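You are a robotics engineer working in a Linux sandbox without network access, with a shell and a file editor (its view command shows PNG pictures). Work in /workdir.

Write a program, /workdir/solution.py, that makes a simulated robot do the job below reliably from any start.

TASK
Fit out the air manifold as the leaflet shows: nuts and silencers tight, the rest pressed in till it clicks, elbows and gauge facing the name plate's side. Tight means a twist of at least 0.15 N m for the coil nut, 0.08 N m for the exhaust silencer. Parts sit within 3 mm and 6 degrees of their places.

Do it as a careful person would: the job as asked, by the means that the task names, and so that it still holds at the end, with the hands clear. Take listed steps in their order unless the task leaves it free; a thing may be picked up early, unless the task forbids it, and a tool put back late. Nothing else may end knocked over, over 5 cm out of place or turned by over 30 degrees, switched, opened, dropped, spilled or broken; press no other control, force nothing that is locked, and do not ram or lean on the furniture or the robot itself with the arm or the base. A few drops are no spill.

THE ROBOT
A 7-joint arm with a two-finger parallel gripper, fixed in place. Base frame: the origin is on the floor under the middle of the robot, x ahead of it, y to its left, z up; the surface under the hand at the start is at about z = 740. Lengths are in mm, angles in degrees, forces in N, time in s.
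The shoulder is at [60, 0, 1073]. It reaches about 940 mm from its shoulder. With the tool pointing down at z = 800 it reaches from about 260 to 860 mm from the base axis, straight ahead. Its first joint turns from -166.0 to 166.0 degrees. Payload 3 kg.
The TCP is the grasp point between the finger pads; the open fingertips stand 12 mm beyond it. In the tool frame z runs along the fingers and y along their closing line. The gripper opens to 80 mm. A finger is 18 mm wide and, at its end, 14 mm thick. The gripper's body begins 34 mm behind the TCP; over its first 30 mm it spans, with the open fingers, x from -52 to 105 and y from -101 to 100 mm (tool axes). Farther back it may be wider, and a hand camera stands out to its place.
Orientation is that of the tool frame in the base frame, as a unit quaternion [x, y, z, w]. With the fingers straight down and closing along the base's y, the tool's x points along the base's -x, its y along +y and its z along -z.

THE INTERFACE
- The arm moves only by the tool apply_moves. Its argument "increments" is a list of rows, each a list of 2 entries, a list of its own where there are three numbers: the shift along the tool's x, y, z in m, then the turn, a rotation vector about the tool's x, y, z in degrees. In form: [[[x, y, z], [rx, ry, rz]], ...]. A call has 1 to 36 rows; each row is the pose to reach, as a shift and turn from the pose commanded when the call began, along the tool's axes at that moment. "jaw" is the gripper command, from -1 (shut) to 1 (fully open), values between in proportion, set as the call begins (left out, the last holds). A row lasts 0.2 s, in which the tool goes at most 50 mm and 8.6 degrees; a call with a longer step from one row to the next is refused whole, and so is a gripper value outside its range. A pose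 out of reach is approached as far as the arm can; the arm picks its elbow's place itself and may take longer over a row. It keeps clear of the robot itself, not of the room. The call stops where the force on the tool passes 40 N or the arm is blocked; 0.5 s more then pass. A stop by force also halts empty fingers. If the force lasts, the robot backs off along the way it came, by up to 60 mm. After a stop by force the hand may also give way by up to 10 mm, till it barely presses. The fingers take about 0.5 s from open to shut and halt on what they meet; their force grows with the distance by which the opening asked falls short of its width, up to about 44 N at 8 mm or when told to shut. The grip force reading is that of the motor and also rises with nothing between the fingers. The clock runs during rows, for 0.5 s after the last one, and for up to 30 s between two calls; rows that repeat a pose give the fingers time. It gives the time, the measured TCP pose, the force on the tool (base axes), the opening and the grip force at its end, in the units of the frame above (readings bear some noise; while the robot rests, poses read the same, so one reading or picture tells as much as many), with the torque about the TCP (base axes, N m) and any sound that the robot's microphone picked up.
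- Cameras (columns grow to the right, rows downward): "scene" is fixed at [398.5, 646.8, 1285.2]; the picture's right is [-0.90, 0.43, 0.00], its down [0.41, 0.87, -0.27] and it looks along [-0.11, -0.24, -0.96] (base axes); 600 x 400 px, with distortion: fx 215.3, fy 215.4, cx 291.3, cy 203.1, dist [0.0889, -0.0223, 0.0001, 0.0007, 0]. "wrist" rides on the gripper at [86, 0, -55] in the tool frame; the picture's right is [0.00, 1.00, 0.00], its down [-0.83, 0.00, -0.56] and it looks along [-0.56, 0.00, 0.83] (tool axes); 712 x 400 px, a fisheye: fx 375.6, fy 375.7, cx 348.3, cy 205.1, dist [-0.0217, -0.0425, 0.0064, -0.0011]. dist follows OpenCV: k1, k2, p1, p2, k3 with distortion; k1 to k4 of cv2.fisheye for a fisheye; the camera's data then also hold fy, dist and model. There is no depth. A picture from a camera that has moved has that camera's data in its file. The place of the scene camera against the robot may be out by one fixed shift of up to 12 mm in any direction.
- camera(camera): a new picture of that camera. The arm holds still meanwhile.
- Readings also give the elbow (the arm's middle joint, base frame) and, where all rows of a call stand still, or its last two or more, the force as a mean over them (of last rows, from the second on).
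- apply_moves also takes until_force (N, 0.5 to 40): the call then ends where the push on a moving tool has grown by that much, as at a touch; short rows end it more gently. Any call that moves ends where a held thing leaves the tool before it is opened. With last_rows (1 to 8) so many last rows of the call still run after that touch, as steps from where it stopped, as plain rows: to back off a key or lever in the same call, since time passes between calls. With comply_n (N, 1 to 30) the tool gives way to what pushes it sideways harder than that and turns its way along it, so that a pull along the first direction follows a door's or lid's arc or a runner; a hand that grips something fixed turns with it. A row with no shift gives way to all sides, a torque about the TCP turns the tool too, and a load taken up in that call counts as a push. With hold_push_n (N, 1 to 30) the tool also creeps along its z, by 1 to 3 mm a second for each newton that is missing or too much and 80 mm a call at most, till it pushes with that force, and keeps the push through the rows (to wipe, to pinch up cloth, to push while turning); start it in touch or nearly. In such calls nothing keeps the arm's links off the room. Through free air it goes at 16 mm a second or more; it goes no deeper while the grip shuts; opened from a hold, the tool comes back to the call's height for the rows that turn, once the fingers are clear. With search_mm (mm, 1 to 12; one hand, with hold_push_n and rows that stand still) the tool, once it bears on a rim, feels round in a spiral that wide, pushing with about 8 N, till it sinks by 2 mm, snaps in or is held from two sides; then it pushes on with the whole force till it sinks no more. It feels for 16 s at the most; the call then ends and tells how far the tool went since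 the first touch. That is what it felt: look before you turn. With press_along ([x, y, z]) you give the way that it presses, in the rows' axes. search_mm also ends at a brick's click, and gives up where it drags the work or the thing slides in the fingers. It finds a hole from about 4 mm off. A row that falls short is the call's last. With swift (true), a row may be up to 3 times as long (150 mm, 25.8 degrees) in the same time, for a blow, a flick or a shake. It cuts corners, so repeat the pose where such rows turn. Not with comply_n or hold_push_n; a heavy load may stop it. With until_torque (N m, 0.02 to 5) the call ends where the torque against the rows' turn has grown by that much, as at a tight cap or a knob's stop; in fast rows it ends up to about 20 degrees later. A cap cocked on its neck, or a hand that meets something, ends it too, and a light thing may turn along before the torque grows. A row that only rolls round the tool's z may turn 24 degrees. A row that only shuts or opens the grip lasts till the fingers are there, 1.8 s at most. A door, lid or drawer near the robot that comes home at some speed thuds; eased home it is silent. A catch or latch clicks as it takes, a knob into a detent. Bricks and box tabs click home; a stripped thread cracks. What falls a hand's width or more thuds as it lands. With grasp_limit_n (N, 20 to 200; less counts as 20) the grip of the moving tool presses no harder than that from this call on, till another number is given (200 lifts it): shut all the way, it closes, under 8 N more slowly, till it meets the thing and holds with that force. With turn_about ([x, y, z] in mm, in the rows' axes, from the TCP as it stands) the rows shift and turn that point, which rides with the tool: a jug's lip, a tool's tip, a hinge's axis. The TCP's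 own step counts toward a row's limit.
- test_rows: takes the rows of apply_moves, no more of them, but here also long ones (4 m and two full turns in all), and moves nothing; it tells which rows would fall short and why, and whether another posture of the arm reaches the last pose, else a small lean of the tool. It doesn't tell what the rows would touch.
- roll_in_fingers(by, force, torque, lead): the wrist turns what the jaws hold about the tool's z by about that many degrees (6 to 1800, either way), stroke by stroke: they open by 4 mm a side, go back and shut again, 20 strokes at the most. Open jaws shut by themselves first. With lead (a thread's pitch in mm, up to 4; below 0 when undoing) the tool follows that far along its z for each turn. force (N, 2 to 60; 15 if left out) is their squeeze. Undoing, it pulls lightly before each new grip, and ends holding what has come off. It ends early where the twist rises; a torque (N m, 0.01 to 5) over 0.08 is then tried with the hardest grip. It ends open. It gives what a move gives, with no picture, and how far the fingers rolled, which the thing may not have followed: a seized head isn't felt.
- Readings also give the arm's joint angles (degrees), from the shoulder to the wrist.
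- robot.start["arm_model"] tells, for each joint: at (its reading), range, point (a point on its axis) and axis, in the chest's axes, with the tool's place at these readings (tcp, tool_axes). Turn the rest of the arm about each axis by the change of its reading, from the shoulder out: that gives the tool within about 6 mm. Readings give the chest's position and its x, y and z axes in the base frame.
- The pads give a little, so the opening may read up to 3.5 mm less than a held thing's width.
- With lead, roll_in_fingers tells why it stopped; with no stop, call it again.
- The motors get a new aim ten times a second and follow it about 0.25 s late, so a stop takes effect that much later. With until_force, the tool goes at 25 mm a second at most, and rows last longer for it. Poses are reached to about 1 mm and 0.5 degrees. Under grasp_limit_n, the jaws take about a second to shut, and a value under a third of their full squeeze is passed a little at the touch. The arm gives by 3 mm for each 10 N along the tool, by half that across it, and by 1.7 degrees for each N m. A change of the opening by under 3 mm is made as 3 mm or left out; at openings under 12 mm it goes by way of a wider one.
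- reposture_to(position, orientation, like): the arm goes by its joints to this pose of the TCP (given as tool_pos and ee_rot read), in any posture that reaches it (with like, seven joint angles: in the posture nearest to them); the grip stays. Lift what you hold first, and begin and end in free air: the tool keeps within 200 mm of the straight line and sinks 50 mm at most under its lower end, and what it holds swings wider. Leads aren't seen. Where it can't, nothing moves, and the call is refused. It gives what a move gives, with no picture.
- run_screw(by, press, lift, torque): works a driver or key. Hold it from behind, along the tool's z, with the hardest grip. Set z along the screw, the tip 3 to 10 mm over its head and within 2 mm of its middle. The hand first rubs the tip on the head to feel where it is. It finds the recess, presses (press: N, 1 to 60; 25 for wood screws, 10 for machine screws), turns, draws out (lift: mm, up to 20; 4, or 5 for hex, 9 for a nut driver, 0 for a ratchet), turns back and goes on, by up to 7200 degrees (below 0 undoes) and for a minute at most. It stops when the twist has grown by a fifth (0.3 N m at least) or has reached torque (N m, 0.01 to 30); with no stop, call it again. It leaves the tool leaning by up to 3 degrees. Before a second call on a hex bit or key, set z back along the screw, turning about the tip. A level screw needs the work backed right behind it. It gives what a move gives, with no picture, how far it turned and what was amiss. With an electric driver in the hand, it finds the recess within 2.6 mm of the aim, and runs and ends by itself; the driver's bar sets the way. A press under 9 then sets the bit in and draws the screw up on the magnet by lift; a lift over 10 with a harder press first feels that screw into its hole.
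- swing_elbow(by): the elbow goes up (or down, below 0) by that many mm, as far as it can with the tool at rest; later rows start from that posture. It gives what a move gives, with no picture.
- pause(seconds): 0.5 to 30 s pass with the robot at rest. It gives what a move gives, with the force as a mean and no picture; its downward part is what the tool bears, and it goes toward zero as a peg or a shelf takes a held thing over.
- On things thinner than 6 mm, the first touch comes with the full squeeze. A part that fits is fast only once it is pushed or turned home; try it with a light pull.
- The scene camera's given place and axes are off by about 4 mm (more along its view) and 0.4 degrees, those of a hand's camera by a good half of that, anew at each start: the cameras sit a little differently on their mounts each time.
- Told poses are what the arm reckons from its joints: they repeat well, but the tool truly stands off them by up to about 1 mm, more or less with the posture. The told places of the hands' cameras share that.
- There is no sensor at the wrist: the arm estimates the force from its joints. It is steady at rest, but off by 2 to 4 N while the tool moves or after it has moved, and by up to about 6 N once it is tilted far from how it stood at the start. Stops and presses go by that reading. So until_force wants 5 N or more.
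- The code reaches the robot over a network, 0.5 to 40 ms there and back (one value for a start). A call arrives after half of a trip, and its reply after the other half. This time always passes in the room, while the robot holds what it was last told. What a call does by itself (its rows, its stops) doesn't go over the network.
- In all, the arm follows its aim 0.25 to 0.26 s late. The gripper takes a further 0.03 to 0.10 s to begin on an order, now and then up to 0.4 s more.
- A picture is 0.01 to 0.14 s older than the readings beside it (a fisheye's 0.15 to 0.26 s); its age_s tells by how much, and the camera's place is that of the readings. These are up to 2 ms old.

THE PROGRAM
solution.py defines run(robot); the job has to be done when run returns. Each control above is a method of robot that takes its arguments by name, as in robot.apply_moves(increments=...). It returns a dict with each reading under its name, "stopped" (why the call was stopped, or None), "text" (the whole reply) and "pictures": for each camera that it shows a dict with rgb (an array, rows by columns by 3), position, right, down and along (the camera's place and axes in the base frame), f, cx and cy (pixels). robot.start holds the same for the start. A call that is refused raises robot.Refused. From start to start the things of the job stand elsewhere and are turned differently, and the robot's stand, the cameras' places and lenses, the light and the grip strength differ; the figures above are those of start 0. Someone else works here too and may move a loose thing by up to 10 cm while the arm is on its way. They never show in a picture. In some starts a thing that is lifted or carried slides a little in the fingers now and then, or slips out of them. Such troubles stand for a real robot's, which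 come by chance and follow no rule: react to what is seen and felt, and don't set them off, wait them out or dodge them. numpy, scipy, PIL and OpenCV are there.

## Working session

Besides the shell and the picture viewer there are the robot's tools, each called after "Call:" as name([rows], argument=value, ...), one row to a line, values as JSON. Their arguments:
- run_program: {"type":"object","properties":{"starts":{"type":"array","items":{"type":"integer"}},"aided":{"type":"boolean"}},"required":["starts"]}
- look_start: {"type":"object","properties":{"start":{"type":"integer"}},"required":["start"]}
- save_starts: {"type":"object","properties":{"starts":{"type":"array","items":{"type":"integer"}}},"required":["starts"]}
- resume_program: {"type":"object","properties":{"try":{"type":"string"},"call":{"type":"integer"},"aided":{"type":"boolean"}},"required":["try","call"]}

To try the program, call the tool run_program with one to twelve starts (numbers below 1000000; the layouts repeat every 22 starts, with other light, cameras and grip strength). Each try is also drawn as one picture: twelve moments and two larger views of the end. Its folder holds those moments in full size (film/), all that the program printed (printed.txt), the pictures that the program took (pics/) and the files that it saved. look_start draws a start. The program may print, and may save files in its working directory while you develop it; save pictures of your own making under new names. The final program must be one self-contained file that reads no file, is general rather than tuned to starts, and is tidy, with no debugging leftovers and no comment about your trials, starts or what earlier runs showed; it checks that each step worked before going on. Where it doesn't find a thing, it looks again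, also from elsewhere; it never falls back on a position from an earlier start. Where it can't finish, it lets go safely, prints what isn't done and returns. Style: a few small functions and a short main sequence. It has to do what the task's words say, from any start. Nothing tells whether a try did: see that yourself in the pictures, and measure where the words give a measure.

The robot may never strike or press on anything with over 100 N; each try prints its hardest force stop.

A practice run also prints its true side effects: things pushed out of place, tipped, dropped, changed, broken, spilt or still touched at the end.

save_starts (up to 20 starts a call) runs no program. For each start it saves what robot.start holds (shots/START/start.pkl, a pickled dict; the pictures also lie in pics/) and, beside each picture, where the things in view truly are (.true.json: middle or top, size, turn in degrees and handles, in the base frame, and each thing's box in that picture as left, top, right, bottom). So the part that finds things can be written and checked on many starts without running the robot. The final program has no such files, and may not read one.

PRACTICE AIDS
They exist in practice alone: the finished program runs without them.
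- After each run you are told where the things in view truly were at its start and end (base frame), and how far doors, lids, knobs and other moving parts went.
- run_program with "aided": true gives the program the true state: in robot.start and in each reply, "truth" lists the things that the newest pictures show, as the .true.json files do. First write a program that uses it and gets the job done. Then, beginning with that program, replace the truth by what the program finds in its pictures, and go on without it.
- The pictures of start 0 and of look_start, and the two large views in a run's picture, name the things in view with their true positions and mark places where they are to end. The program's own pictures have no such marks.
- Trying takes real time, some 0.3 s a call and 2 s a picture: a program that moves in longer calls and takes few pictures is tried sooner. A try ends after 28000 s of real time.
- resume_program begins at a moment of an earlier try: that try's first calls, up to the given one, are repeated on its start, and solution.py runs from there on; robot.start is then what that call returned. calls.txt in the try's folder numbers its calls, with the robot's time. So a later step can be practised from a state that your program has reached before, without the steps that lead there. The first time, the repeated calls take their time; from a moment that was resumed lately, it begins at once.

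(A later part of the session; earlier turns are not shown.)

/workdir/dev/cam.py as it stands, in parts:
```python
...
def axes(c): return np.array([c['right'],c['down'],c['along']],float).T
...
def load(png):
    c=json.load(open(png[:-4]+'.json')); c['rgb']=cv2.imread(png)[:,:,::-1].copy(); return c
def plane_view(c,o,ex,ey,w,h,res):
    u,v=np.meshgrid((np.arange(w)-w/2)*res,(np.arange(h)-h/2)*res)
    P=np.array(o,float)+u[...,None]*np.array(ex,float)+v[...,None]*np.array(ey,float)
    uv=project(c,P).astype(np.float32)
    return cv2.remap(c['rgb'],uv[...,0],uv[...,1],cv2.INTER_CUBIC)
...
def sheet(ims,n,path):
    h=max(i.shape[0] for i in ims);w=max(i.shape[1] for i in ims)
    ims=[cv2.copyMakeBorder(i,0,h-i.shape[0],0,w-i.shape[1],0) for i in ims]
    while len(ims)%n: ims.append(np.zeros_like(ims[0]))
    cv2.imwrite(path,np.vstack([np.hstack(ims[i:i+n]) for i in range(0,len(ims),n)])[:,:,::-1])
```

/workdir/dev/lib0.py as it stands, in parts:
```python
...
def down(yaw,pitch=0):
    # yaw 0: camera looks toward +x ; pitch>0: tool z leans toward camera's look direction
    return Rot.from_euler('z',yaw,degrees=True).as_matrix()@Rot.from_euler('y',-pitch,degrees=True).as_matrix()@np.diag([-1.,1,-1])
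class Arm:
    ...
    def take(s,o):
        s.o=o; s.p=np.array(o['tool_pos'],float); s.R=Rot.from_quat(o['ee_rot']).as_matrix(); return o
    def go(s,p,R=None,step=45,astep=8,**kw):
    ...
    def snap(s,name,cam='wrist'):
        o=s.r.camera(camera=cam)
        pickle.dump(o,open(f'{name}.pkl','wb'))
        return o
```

Call:
run_program(starts=[2])

```text
start 2: the program ran to its end; ended at 226 s after 207 calls; force stops 0; side effects: none; picture: runs/005_start2/film.png
truly, at the start (base frame, mm): manifold block middle [565.0, 120.0, 777.0], turned -90.0 degrees; solenoid coil middle [320.0, 65.0, 756.0], turned -126.0 degrees; solenoid coil middle [360.0, -35.0, 756.0], turned -135.0 degrees; solenoid coil middle [419.0, -296.0, 756.0], turned 28.0 degrees; coil nut middle [477.0, 201.0, 746.0], turned 42.0 degrees; coil plug middle [743.0, -155.0, 753.0], turned -57.0 degrees; elbow fitting middle [331.0, 451.0, 747.0], turned -144.0 degrees; blanking cap middle [717.0, 446.0, 747.0], turned 129.0 degrees; coil nut middle [478.0, 141.0, 746.0], turned 112.0 degrees; coil plug middle [400.0, 85.0, 753.0], turned 44.0 degrees; elbow fitting middle [623.0, 316.0, 747.0], turned -129.0 degrees; blanking cap middle [286.0, 261.0, 747.0], turned -65.0 degrees; coil nut middle [662.0, -372.0, 746.0], turned -178.0 degrees; coil plug middle [348.0, -138.0, 753.0], turned -117.0 degrees; elbow fitting middle [690.0, 525.0, 747.0], turned 53.0 degrees; blanking cap middle [406.0, 303.0, 747.0], turned 68.0 degrees
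truly, at the end (base frame, mm): manifold block middle [565.0, 120.0, 777.0], turned -90.0 degrees; solenoid coil middle [320.0, 65.0, 756.0], turned -126.0 degrees; coil nut middle [477.0, 201.0, 746.0], turned 42.0 degrees; elbow fitting middle [331.0, 451.0, 747.0], turned -144.0 degrees; blanking cap middle [717.0, 446.0, 747.0], turned 129.0 degrees; coil nut middle [478.0, 141.0, 746.0], turned 112.0 degrees; coil plug middle [400.0, 85.0, 753.0], turned 44.0 degrees; elbow fitting middle [623.0, 316.0, 747.0], turned -129.0 degrees; blanking cap middle [286.0, 261.0, 747.0], turned -65.0 degrees; coil nut middle [662.0, -372.0, 746.0], turned -178.0 degrees; elbow fitting middle [690.0, 525.0, 747.0], turned 53.0 degrees; blanking cap middle [406.0, 303.0, 747.0], turned 68.0 degrees; pressure gauge middle [666.0, 402.0, 750.0], turned -13.0 degrees; exhaust silencer middle [426.0, 156.0, 748.0], turned 111.0 degrees; exhaust silencer middle [391.0, 386.0, 748.0], turned 2.0 degrees; fittings rack middle [515.0, 425.0, 750.0], turned -90.0 degrees
go [699.4 413.3 860. ] -> [682.  402.4 859.9] angerr 17.18 None 203.4 [-0.4, -0.5, -0.3] [-130.7, -79.2, 122.6, 33.2, 54.0, 99.0, -9.1]
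go [699.4 413.3 801.3] -> [682.3 403.2 860.7] angerr 16.9 None 204.2 [-1.5, -0.8, 0.7] [-133.8, -80.8, 123.5, 27.0, 53.7, 100.9, -6.9]
```

```bash
cd /workdir/dev; python3 -c "
from cam import *
import glob
T=dict(coil=(419,-296,756),plug=(348,-138,753),nut=(477,201,746),sil=(391,386,748),cap=(406,303,747),elbow=(331,451,747),gauge=(666,402,750))
rows=[]
for n,t in T.items():
    row=[]
    for k in range(7):
        try: c=pickle.load(open(f'../runs/005_start2/{n}{k}.pkl','rb'))['pictures']['wrist']
        except: row.append(np.zeros((10,10,3),np.uint8)); continue
        R=axes(c); s=0.19 if n in('coil','gauge') else 0.125
        im=plane_view(c,t,-R[:,0],-R[:,1],440,440,s)
        im=(255*(im/255.)**0.65).astype(np.uint8)
        row.append(im)
    rows.append(row)
sheet(rows[0]+[rows[6][0]]+rows[1]+[rows[6][3]],4,'/tmp/a.png')
sheet(rows[3]+[rows[2][0]]+rows[5]+[rows[2][3]],4,'/tmp/b.png')
sheet(rows[4]+[rows[2][1]]+rows[6]+[rows[2][4]],4,'/tmp/c.png')
"
```

```text
(no output)
```

View /tmp/a.png

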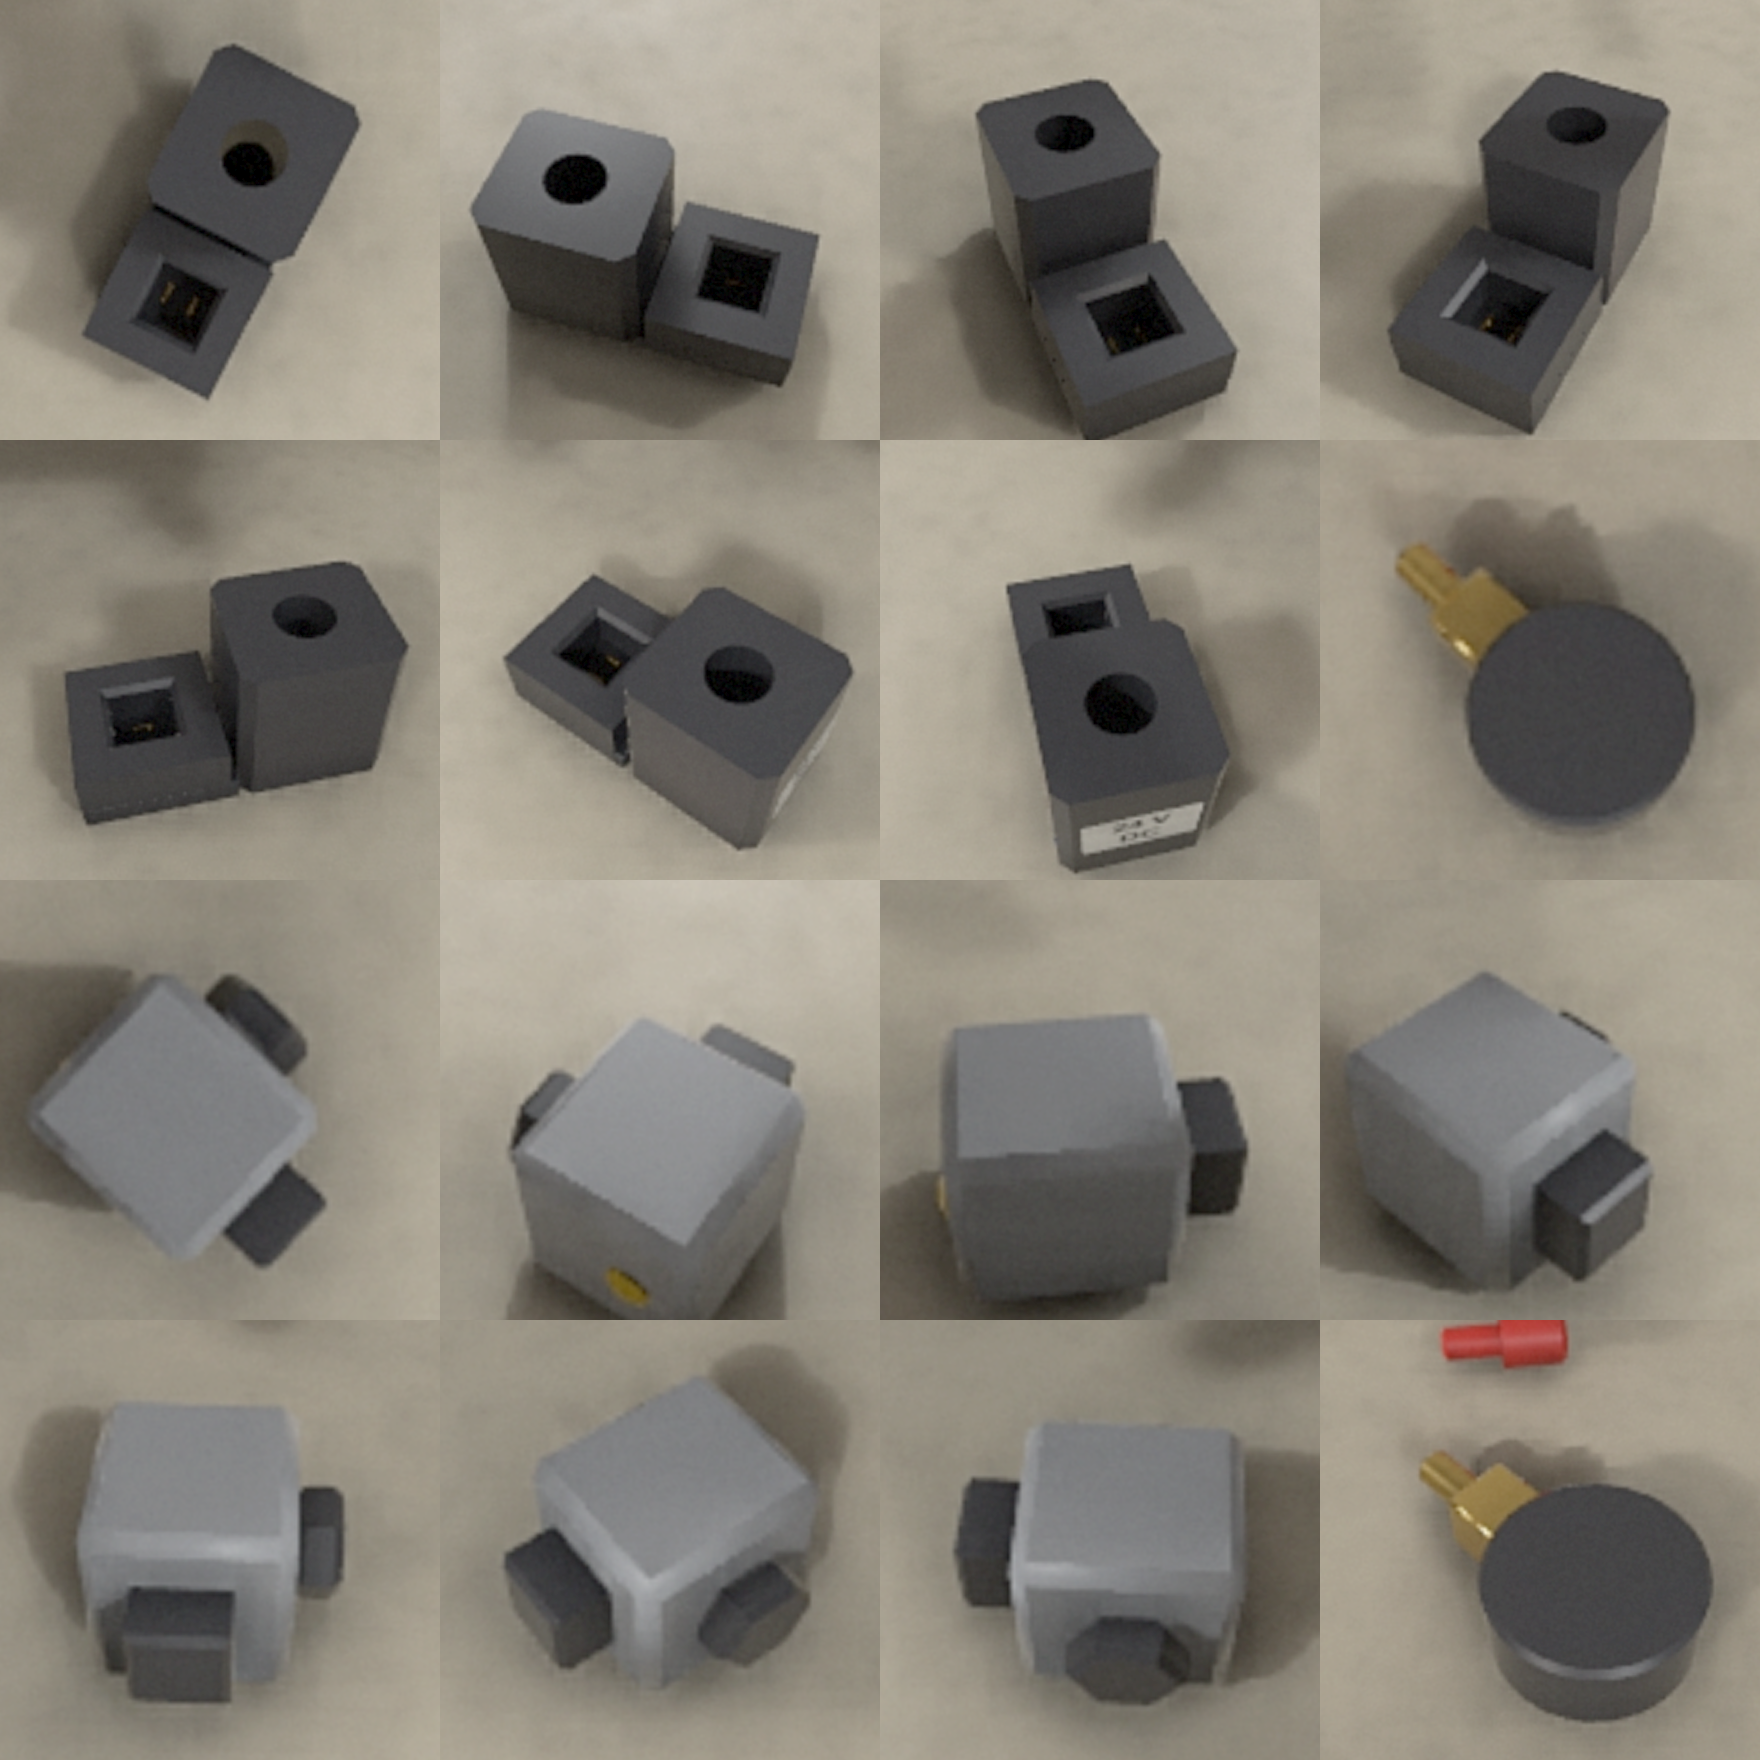

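View /tmp/b.png

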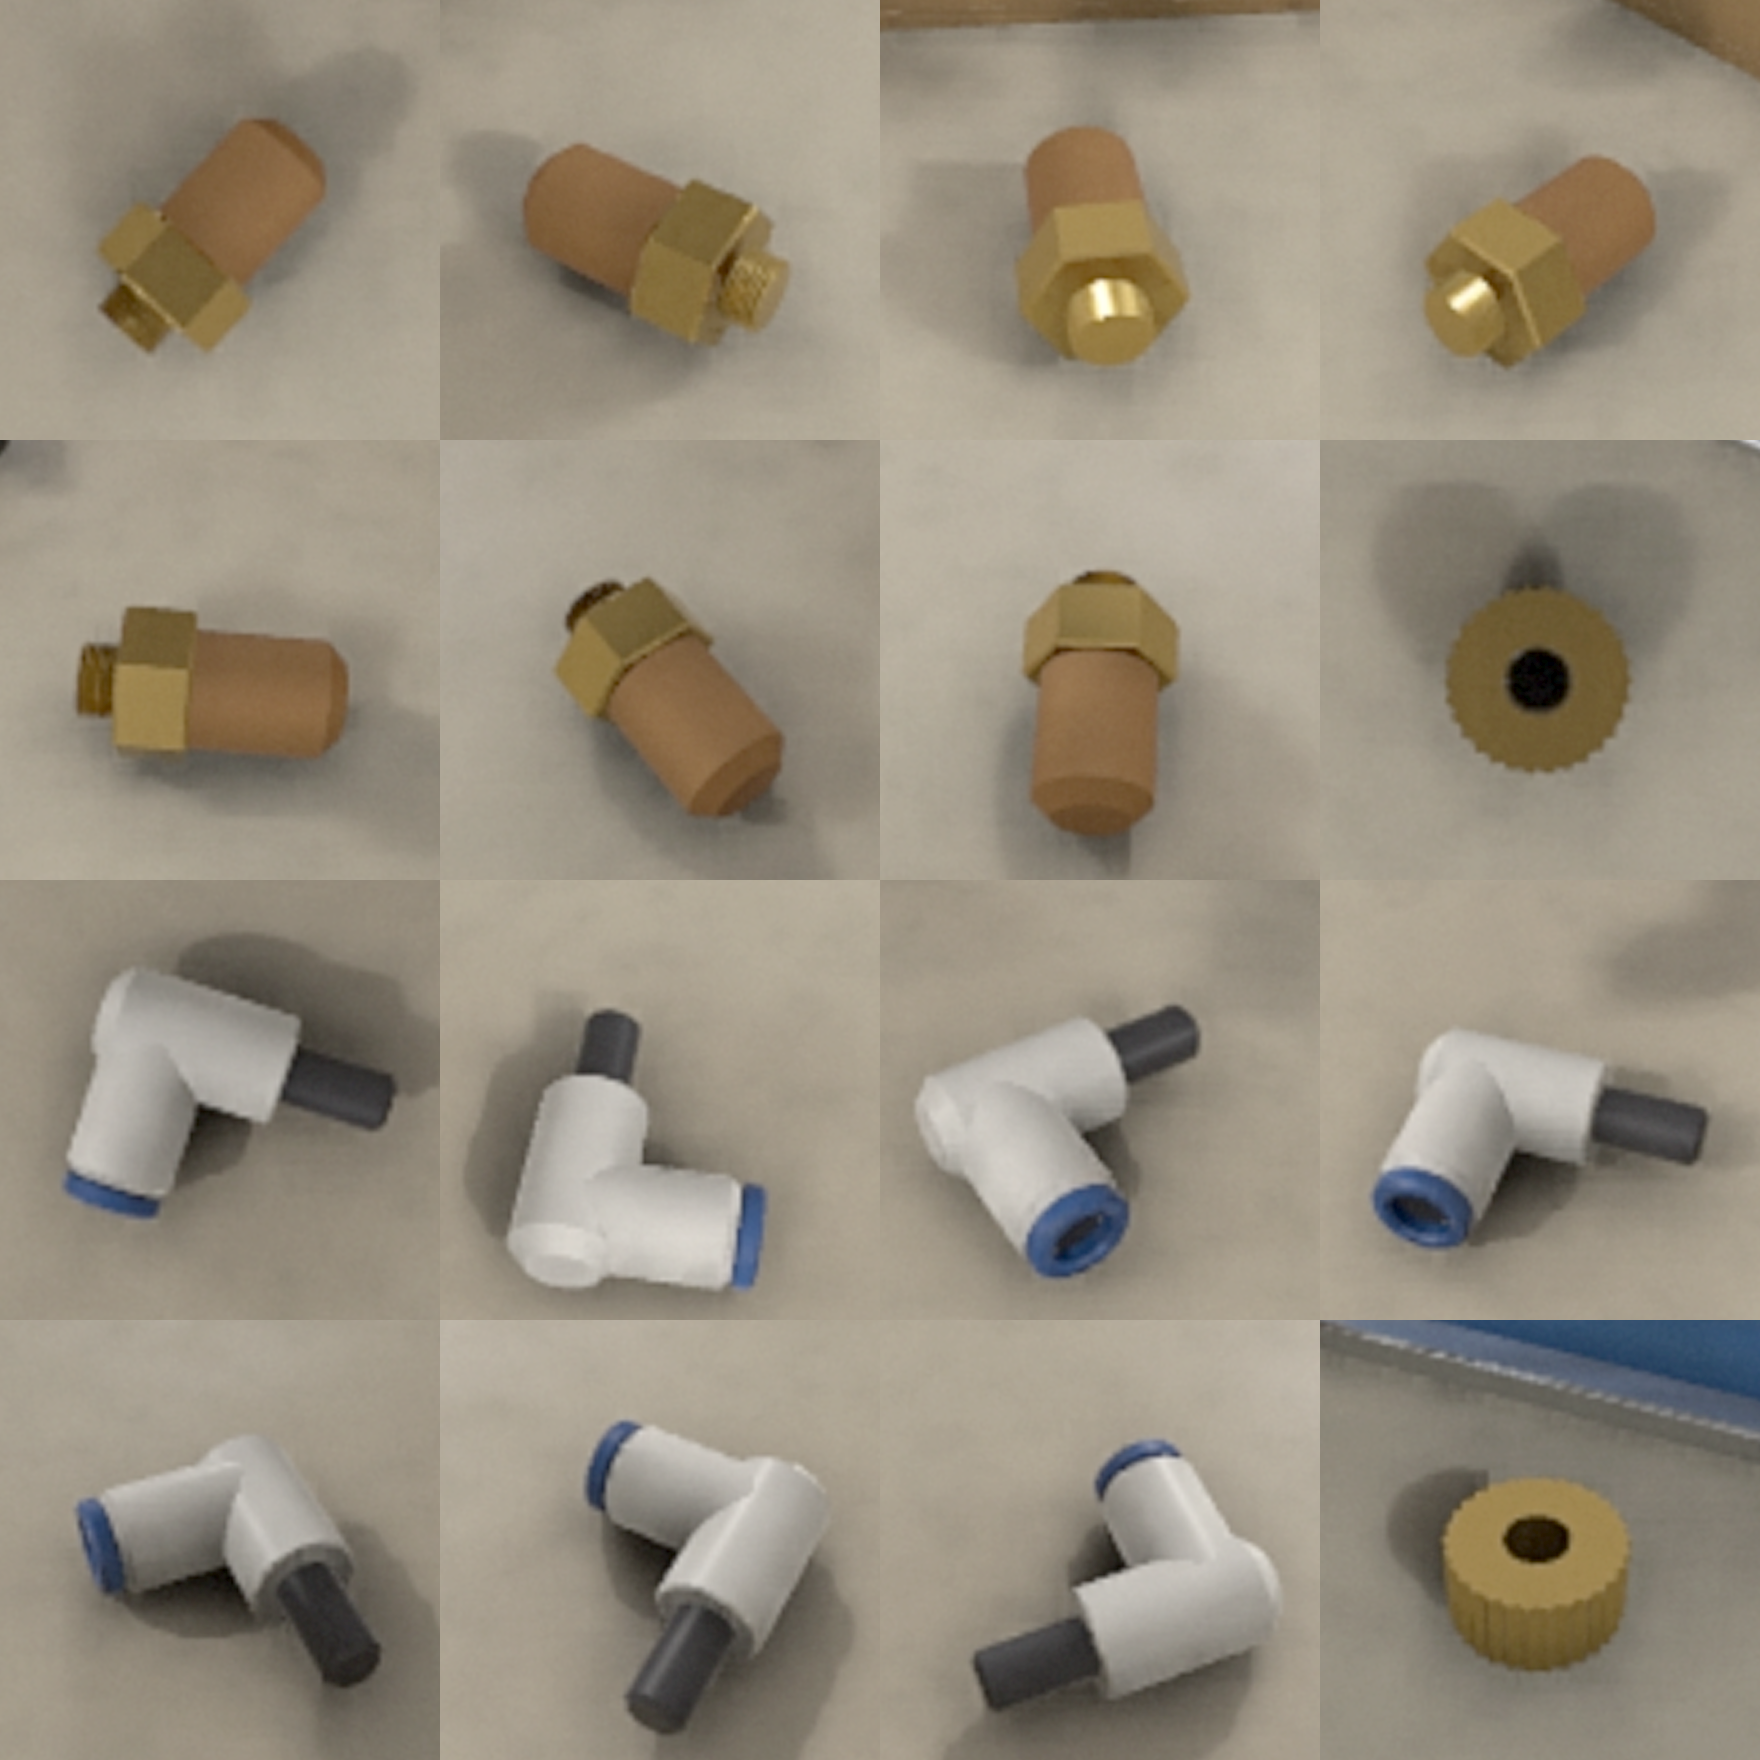

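View /tmp/c.png

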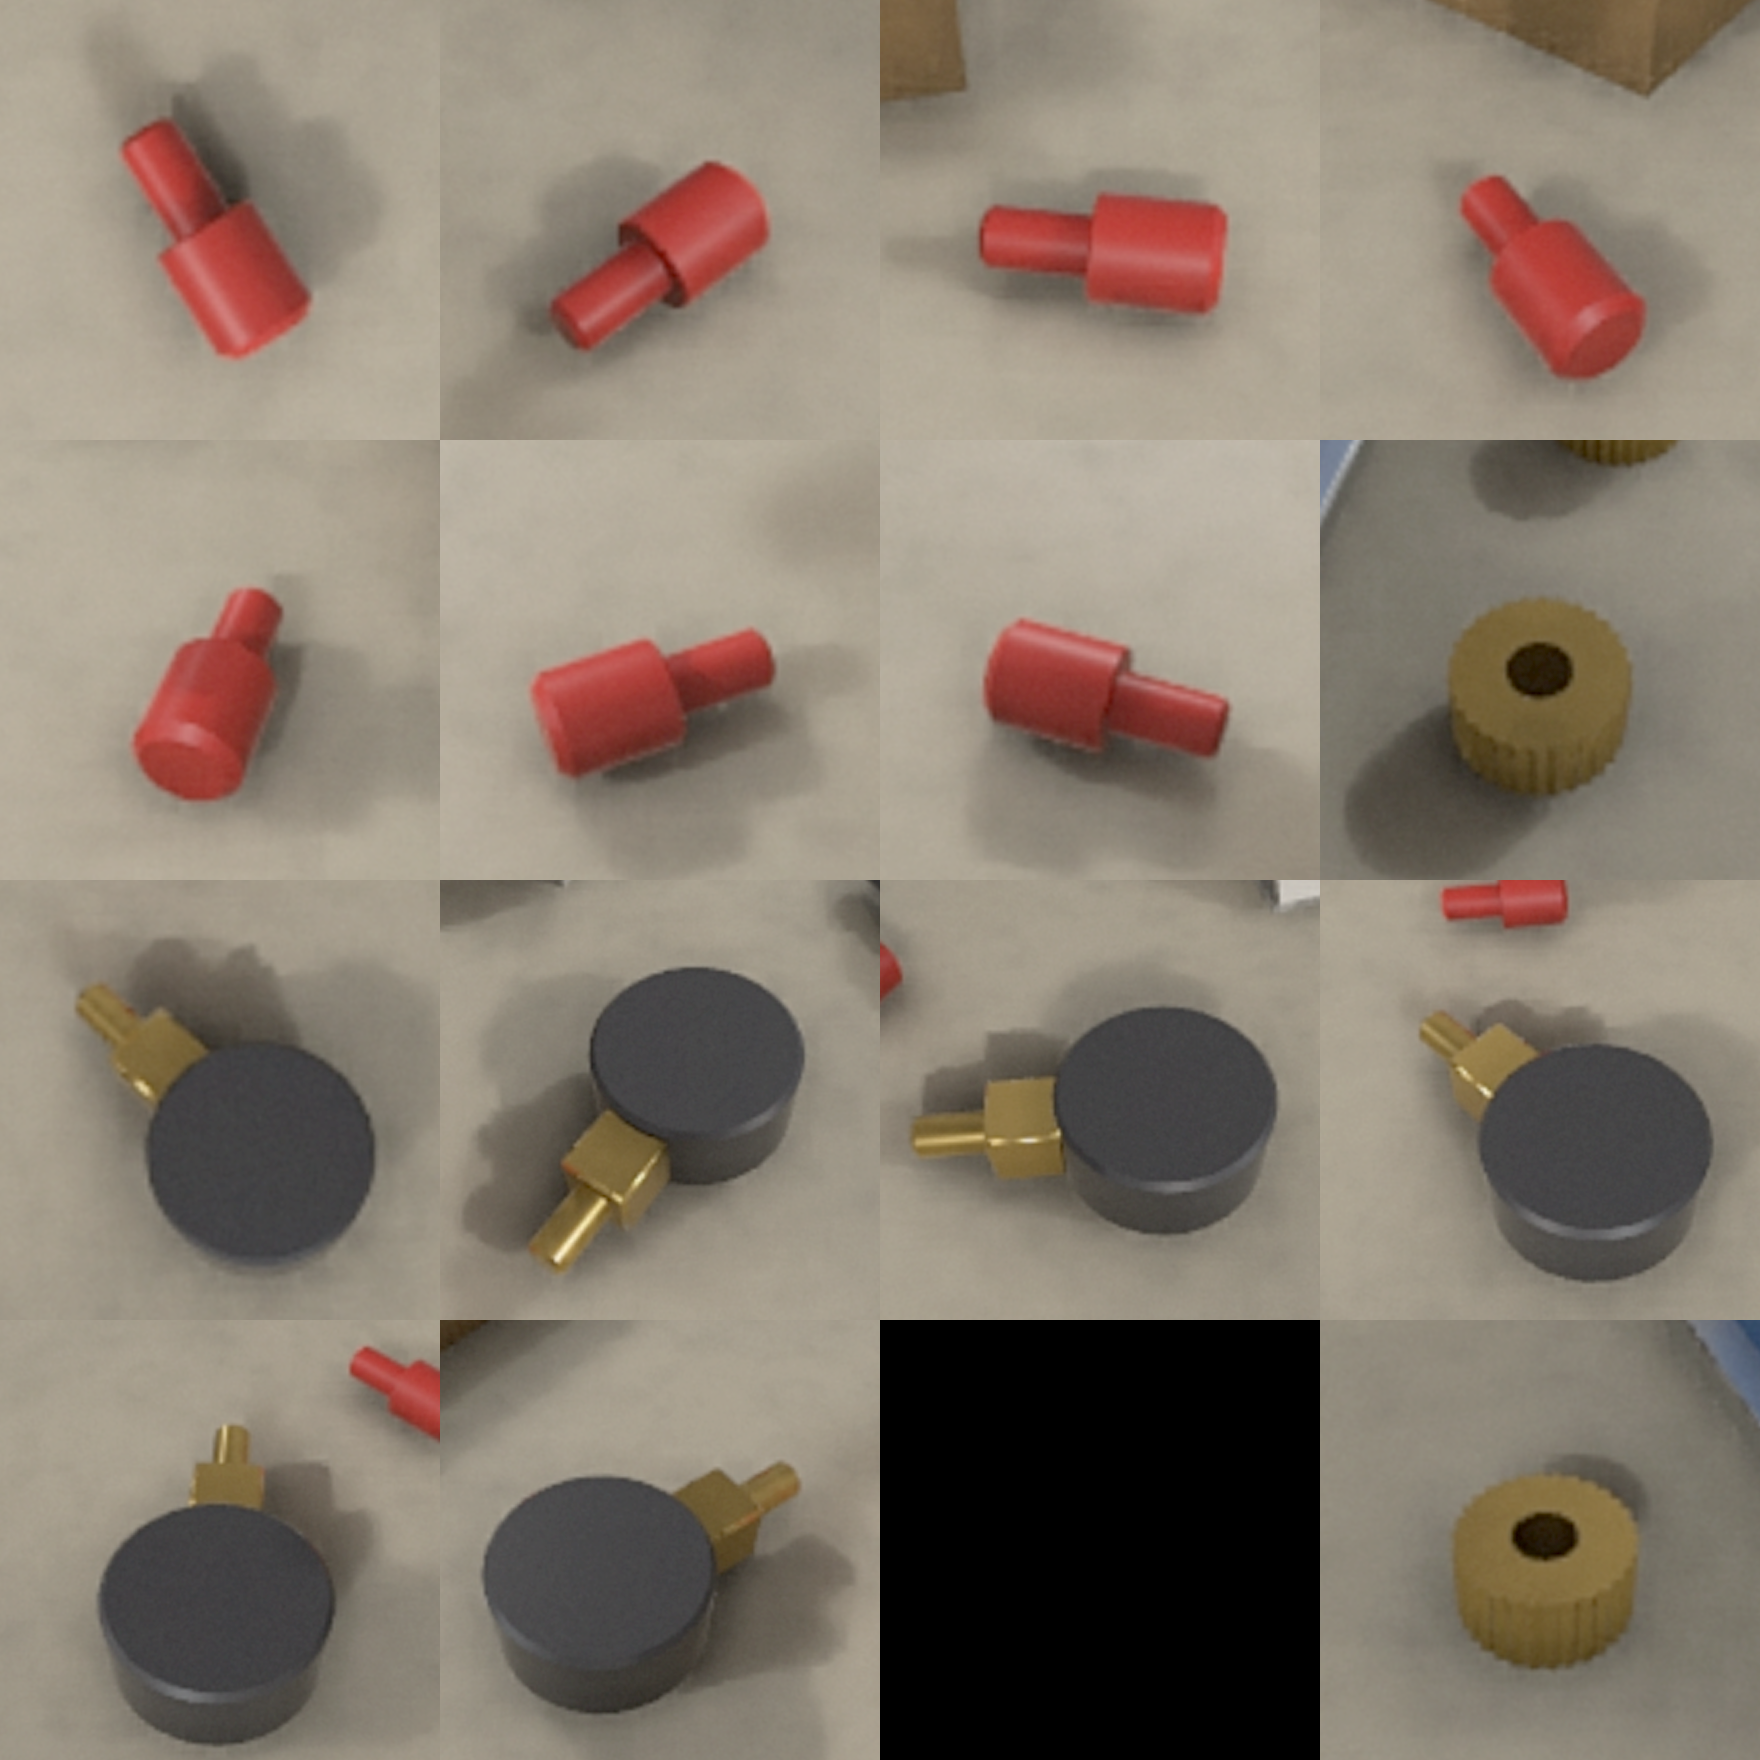

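```bash
cd /workdir
cat > dev/kin.py <<'E'
import numpy as np
from scipy.spatial.transform import Rotation as Rot
def rod(a,t):
    K=np.array([[0,-a[2],a[1]],[a[2],0,-a[0]],[-a[1],a[0],0]]); return np.eye(3)+np.sin(t)*K+(1-np.cos(t))*K@K
class Kin:
    def __init__(s,start):
        m=start['arm_model']; c=np.array(start['chest position'])
        s.q0=np.array(m['at']); s.lim=np.array(m['range']); s.pt=np.array(m['point'])+c
        s.ax=np.array(m['axis']); s.ax/=np.linalg.norm(s.ax,axis=1,keepdims=True)
        s.tcp=np.array(m['tcp'])+c; s.R0=np.array(m['tool_axes']).T
    def fk(s,q):
        R=np.eye(3);t=np.zeros(3);P=[];A=[]
        for i in range(7):
            p=R@s.pt[i]+t;a=R@s.ax[i];P.append(p);A.append(a)
            M=rod(a,np.radians(q[i]-s.q0[i])); R=M@R; t=M@(t-p)+p
        return R@s.tcp+t,R@s.R0,np.array(P),np.array(A)
    def ik(s,p,R,q,pref=None,n=60):
        q=np.array(q,float)
        for i in range(n):
            x,M,P,A=s.fk(q); e=np.r_[p-x,300*Rot.from_matrix(R@M.T).as_rotvec()]
            J=np.vstack([np.cross(A,x-P).T,300*A.T]); Ji=J.T@np.linalg.inv(J@J.T+25*np.eye(6))
            dq=np.degrees(Ji@e)
            if pref is not None and i<n-8: dq+=(np.eye(7)-Ji@J)@(0.3*(pref-q)*np.array([0,0,1,0,.3,0,0]))
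            dq*=min(1,20/np.abs(dq).max()); q=np.clip(q+dq,s.lim[:,0],s.lim[:,1])
        return q,np.linalg.norm(e)
E
cd dev; python3 -c "
from kin import *; from lib0 import *
s=pickle.load(open('../shots/5/start.pkl','rb')); K=Kin(s)
p,R,P,A=K.fk(np.zeros(7)); np.set_printoptions(precision=2,suppress=True); print(p,R,P,A)
for r in (250,300,350,800,820,840,860,880,900,920,940,980):
    print(r,[(t,round(K.ik(np.array([r+60,0,753.]),down(0,t),[0,30,0,100,0,50,0],np.zeros(7))[1])) for t in (-60,-45,-30,-15,0,10,20,30,45,60)])
print(s['pictures']['scene']['position'],s['pictures']['scene']['along'],s['pictures']['scene']['right'],s['pictures']['scene']['down'])
"
```

```text
[ -28.23   -0.   1979.86] [[ 1. -0. -0.]
 [ 0.  1. -0.]
 [ 0.  0.  1.]] [[  59.9     0.1  1073.  ]
 [  59.9     0.1  1073.  ]
 [  59.89    0.06 1388.95]
 [ 142.4     0.06 1388.96]
 [  59.87    0.07 1772.89]
 [  59.87    0.07 1772.89]
 [ -28.19    0.06 1879.86]] [[ 0.  0.  1.]
 [-0.  1.  0.]
 [-0.  0.  1.]
 [-0.  1.  0.]
 [-0. -0.  1.]
 [-0.  1.  0.]
 [-0. -0.  1.]]
250 [(-60, 0), (-45, 0), (-30, 0), (-15, 0), (0, 32), (10, 63), (20, 89), (30, 198), (45, 352), (60, 499)]
300 [(-60, 0), (-45, 0), (-30, 0), (-15, 0), (0, 0), (10, 0), (20, 73), (30, 177), (45, 323), (60, 462)]
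350 [(-60, 0), (-45, 0), (-30, 0), (-15, 0), (0, 0), (10, 0), (20, 22), (30, 146), (45, 308), (60, 440)]
800 [(-60, 221), (-45, 171), (-30, 116), (-15, 59), (0, 2), (10, 0), (20, 0), (30, 0), (45, 0), (60, 0)]
820 [(-60, 239), (-45, 190), (-30, 135), (-15, 78), (0, 26), (10, 0), (20, 0), (30, 0), (45, 0), (60, 0)]
840 [(-60, 256), (-45, 208), (-30, 154), (-15, 98), (0, 45), (10, 12), (20, 0), (30, 0), (45, 0), (60, 0)]
860 [(-60, 274), (-45, 226), (-30, 173), (-15, 117), (0, 65), (10, 35), (20, 9), (30, 0), (45, 0), (60, 0)]
880 [(-60, 291), (-45, 244), (-30, 192), (-15, 137), (0, 84), (10, 54), (20, 30), (30, 14), (45, 0), (60, 0)]
900 [(-60, 308), (-45, 262), (-30, 210), (-15, 156), (0, 104), (10, 73), (20, 49), (30, 33), (45, 12), (60, 34)]
920 [(-60, 326), (-45, 280), (-30, 229), (-15, 175), (0, 123), (10, 93), (20, 68), (30, 51), (45, 33), (60, 72)]
940 [(-60, 343), (-45, 298), (-30, 248), (-15, 194), (0, 143), (10, 112), (20, 87), (30, 69), (45, 67), (60, 107)]
980 [(-60, 377), (-45, 333), (-30, 284), (-15, 233), (0, 182), (10, 151), (20, 126), (30, 107), (45, 91), (60, 93)]
[ 397.7 -489.4 1290.4] [-0.17  0.8  -0.58] [0.98 0.21 0.  ] [ 0.12 -0.56 -0.82]
```

```bash
cd /workdir; cat dev/lib0.py dev/kin.py > solution.py; cat >> solution.py <<'E'
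def run(robot):
    a=Arm(robot); K=Kin(robot.start)
    c=robot.start['pictures']['scene']; C=np.array(c['position']); v=np.array(c['along']); dn=np.array(c['down'])
    z=dn/np.linalg.norm(dn); k=0
    a.go([400,100,1100]); a.go([400,-150,1100])
    for yaw in (0,90,-90,180,45):
        y=-np.array(c['right'])
        R=np.array([np.cross(y,z),y,z]).T@Rot.from_euler('z',yaw,degrees=True).as_matrix()
        p=C+v*270+z*60
        best=None
        for q1 in (-60,-20,20):
            for q7 in (-150,-50,50):
                q,e=K.ik(p,R,[q1,0,0,120,0,50,q7],np.zeros(7))
                m=np.min(np.minimum(q-K.lim[:,0],K.lim[:,1]-q))
                if e<1 and (best is None or m>best[0]): best=(m,q)
        print(yaw,best)
        if best is None: continue
        try:
            o=a.take(robot.reposture_to(position=p.tolist(),orientation=Rot.from_matrix(R).as_quat().tolist(),like=best[1].tolist()))
        except robot.Refused as e:
            print('refused',e); continue
        print(o['text'])
        pickle.dump(o,open(f'o{k}.pkl','wb')); a.snap(f'h{k}','scene'); k+=1
        if yaw==0:
            o=a.take(robot.apply_moves(increments=[[[0,0,0],[0,0,0]]],jaw=-1)); print(o['text']);pickle.dump(o,open(f'o{k}.pkl','wb')); a.snap(f'h{k}','scene'); a.snap('shut'); k+=1
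            o=a.take(robot.apply_moves(increments=[[[0,0,0],[0,0,0]]],jaw=-0.5)); print(o['text']); a.snap('part')
            o=a.take(robot.apply_moves(increments=[[[0,0,0],[0,0,0]]],jaw=1))
E
```

```text
(no output)
```

Call:
run_program(starts=[5])

```text
start 5: the program ran to its end; ended at 22 s after 16 calls; force stops 0; side effects: none; picture: runs/006_start5/film.png
truly, at the start (base frame, mm): manifold block middle [412.0, 484.0, 777.0], turned -134.0 degrees; solenoid coil middle [410.0, 330.0, 756.0], turned -151.0 degrees; solenoid coil middle [427.0, 135.0, 756.0], turned 67.0 degrees; solenoid coil middle [487.0, 391.0, 756.0], turned -157.0 degrees; coil nut middle [336.0, 215.0, 746.0], turned 125.0 degrees; coil plug middle [583.0, 248.0, 753.0], turned -149.0 degrees; elbow fitting middle [377.0, 667.0, 747.0], turned 77.0 degrees; blanking cap middle [342.0, 780.0, 747.0], turned 139.0 degrees; coil nut middle [565.0, 457.0, 746.0], turned -27.0 degrees; coil plug middle [641.0, 412.0, 753.0], turned 83.0 degrees; elbow fitting middle [298.0, 718.0, 747.0], turned -131.0 degrees; blanking cap middle [196.0, 501.0, 747.0], turned -92.0 degrees; coil nut middle [479.0, 185.0, 746.0], turned 44.0 degrees; coil plug middle [534.0, 302.0, 753.0], turned -69.0 degrees; elbow fitting middle [292.0, 529.0, 747.0], turned 16.0 degrees; blanking cap middle [206.0, 331.0, 747.0], turned 77.0 degrees
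truly, at the end (base frame, mm): coil plug middle [583.0, 248.0, 753.0], turned -149.0 degrees; coil plug middle [641.0, 412.0, 753.0], turned 83.0 degrees
 axes: [[1.0, 0.0, 0.0], [0.0, 1.0, 0.0], [0.0, 0.0, 1.0]]
t: 10.1
tool_pos: [358.2, -307.6, 1085.9]
ee_rot: [0.742, -0.598, 0.234, 0.19]
force: [-1.5, 2.7, -0.8]
mean force: [-1.26, 2.03, -0.72]
ft_torque: [-0.34, -0.06, 0.08]
finger_gap: 0.0
finger_force: 24.0
joint angles: [-49.7, -33.6, 6.6, 158.3, -32.8, 29.4, -120.3]
elbow: [-2.1, 87.1, 1382.2]
joints allow a turn about the tool's z of: [310.0, -100.0]
chest position: [-0.1, 0.1, 1073.0]
chest axes: [[1.0, 0.0, 0.0], [0.0, 1.0, 0.0], [0.0, 0.0, 1.0]]
t: 11.1
tool_pos: [358.3, -307.7, 1085.9]
ee_rot: [0.742, -0.598, 0.234, 0.19]
force: [-1.4, 2.6, -0.9]
mean force: [-1.41, 2.6, -0.87]
ft_torque: [-0.34, -0.05, 0.08]
finger_gap: 19.9
finger_force: 0.0
joint angles: [-49.7, -33.6, 6.6, 158.3, -32.8, 29.4, -120.3]
elbow: [-2.1, 87.1, 1382.2]
joints allow a turn about the tool's z of: [310.0, -100.0]
chest position: [-0.1, 0.1, 1073.0]
chest axes: [[1.0, 0.0, 0.0], [0.0, 1.0, 0.0], [0.0, 0.0, 1.0]]
90 (np.float64(15.379302937036897), array([-52.01194001, -33.91988777,   8.97704003, 158.62069706,
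       -30.37913343,  28.64571012, -32.01881068]))
t: 15.3
tool_pos: [357.8, -307.1, 1086.4]
ee_rot: [-0.1, 0.948, -0.3, 0.033]
force: [-0.4, 2.1, 0.0]
ft_torque: [-0.15, -0.11, 0.06]
finger_gap: 80.0
finger_force: 0.0
joint angles: [-51.3, -34.0, 8.2, 158.6, -31.1, 28.9, -31.3]
elbow: [1.0, 92.1, 1381.1]
chest position: [-0.1, 0.1, 1073.0]
chest axes: [[1.0, 0.0, 0.0], [0.0, 1.0, 0.0], [0.0, 0.0, 1.0]]
-90 None
180 (np.float64(15.387135730328339), array([-52.08116984, -33.91461316,   9.0562329 , 158.61286427,
       -30.30613624,  28.62928526,  57.93657307]))
t: 18.4
tool_pos: [357.7, -307.5, 1085.9]
ee_rot: [0.597, 0.742, -0.191, 0.235]
force: [-0.9, 1.5, 0.6]
ft_torque: [-0.06, -0.1, -0.07]
finger_gap: 80.0
finger_force: 0.0
joint angles: [-52.6, -34.1, 9.6, 158.8, -30.2, 28.4, 57.8]
elbow: [4.1, 94.9, 1380.1]
chest position: [-0.1, 0.1, 1073.0]
chest axes: [[1.0, 0.0, 0.0], [0.0, 1.0, 0.0], [0.0, 0.0, 1.0]]
45 (np.float64(15.386750442314309), array([-51.94099886, -33.91284459,   8.89614275, 158.61324956,
       -30.45443029,  28.66632942, -76.97305369]))
t: 22.4
tool_pos: [358.1, -307.3, 1085.8]
ee_rot: [-0.455, 0.838, -0.288, -0.086]
force: [-1.5, 0.8, -0.4]
ft_torque: [-0.04, -0.14, 0.07]
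finger_gap: 80.0
finger_force: 0.1
joint angles: [-51.1, -33.8, 8.2, 158.4, -31.3, 29.2, -76.1]
elbow: [1.1, 90.9, 1381.0]
chest position: [-0.1, 0.1, 1073.0]
chest axes: [[1.0, 0.0, 0.0], [0.0, 1.0, 0.0], [0.0, 0.0, 1.0]]
```

```bash
cd /workdir/dev; cat > /tmp/h.py <<'E'
from cam import *
from scipy.spatial.transform import Rotation as Rot
ims=[]
for k in range(4):
    o=pickle.load(open(f'../runs/006_start5/o{k}.pkl','rb')); c=pickle.load(open(f'../runs/006_start5/h{k}.pkl','rb'))['pictures']['scene']
    R=Rot.from_quat(o['ee_rot']).as_matrix(); p=np.array(o['tool_pos'])
    ex=R[:,0] if k!=2 else R[:,1]
    res=0.36
    im=plane_view(c,p-R[:,2]*80,ex,R[:,2],900,700,res)
    im=(255*(im/255.)**0.7).astype(np.uint8)
    ov=im.copy()
    for x in range(-160,161,20):
        cv2.line(ov,(int(450+x/res),0),(int(450+x/res),700),(0,255,0),1); cv2.putText(im,str(x),(int(450+x/res),690),0,0.45,(255,255,0))
    for z in range(-200,41,20):
        cv2.line(ov,(0,int(350+(z+80)/res)),(900,int(350+(z+80)/res)),(0,255,0),1); cv2.putText(im,str(z),(0,int(350+(z+80)/res)),0,0.45,(255,255,0))
    ims.append(cv2.addWeighted(im,.8,ov,.2,0))
    print((np.array(c['position'])-p)@R)
sheet(ims,2,'/tmp/a.png')
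E
PYTHONPATH=. python3 /tmp/h.py
```

```text
Traceback (most recent call last):
  File "/tmp/h.py", line 1, in <module>
    from cam import *
  File "/workdir/dev/cam.py", line 1, in <module>
    import numpy as np, cv2, json, pickle
ModuleNotFoundError: No module named 'cv2'
```

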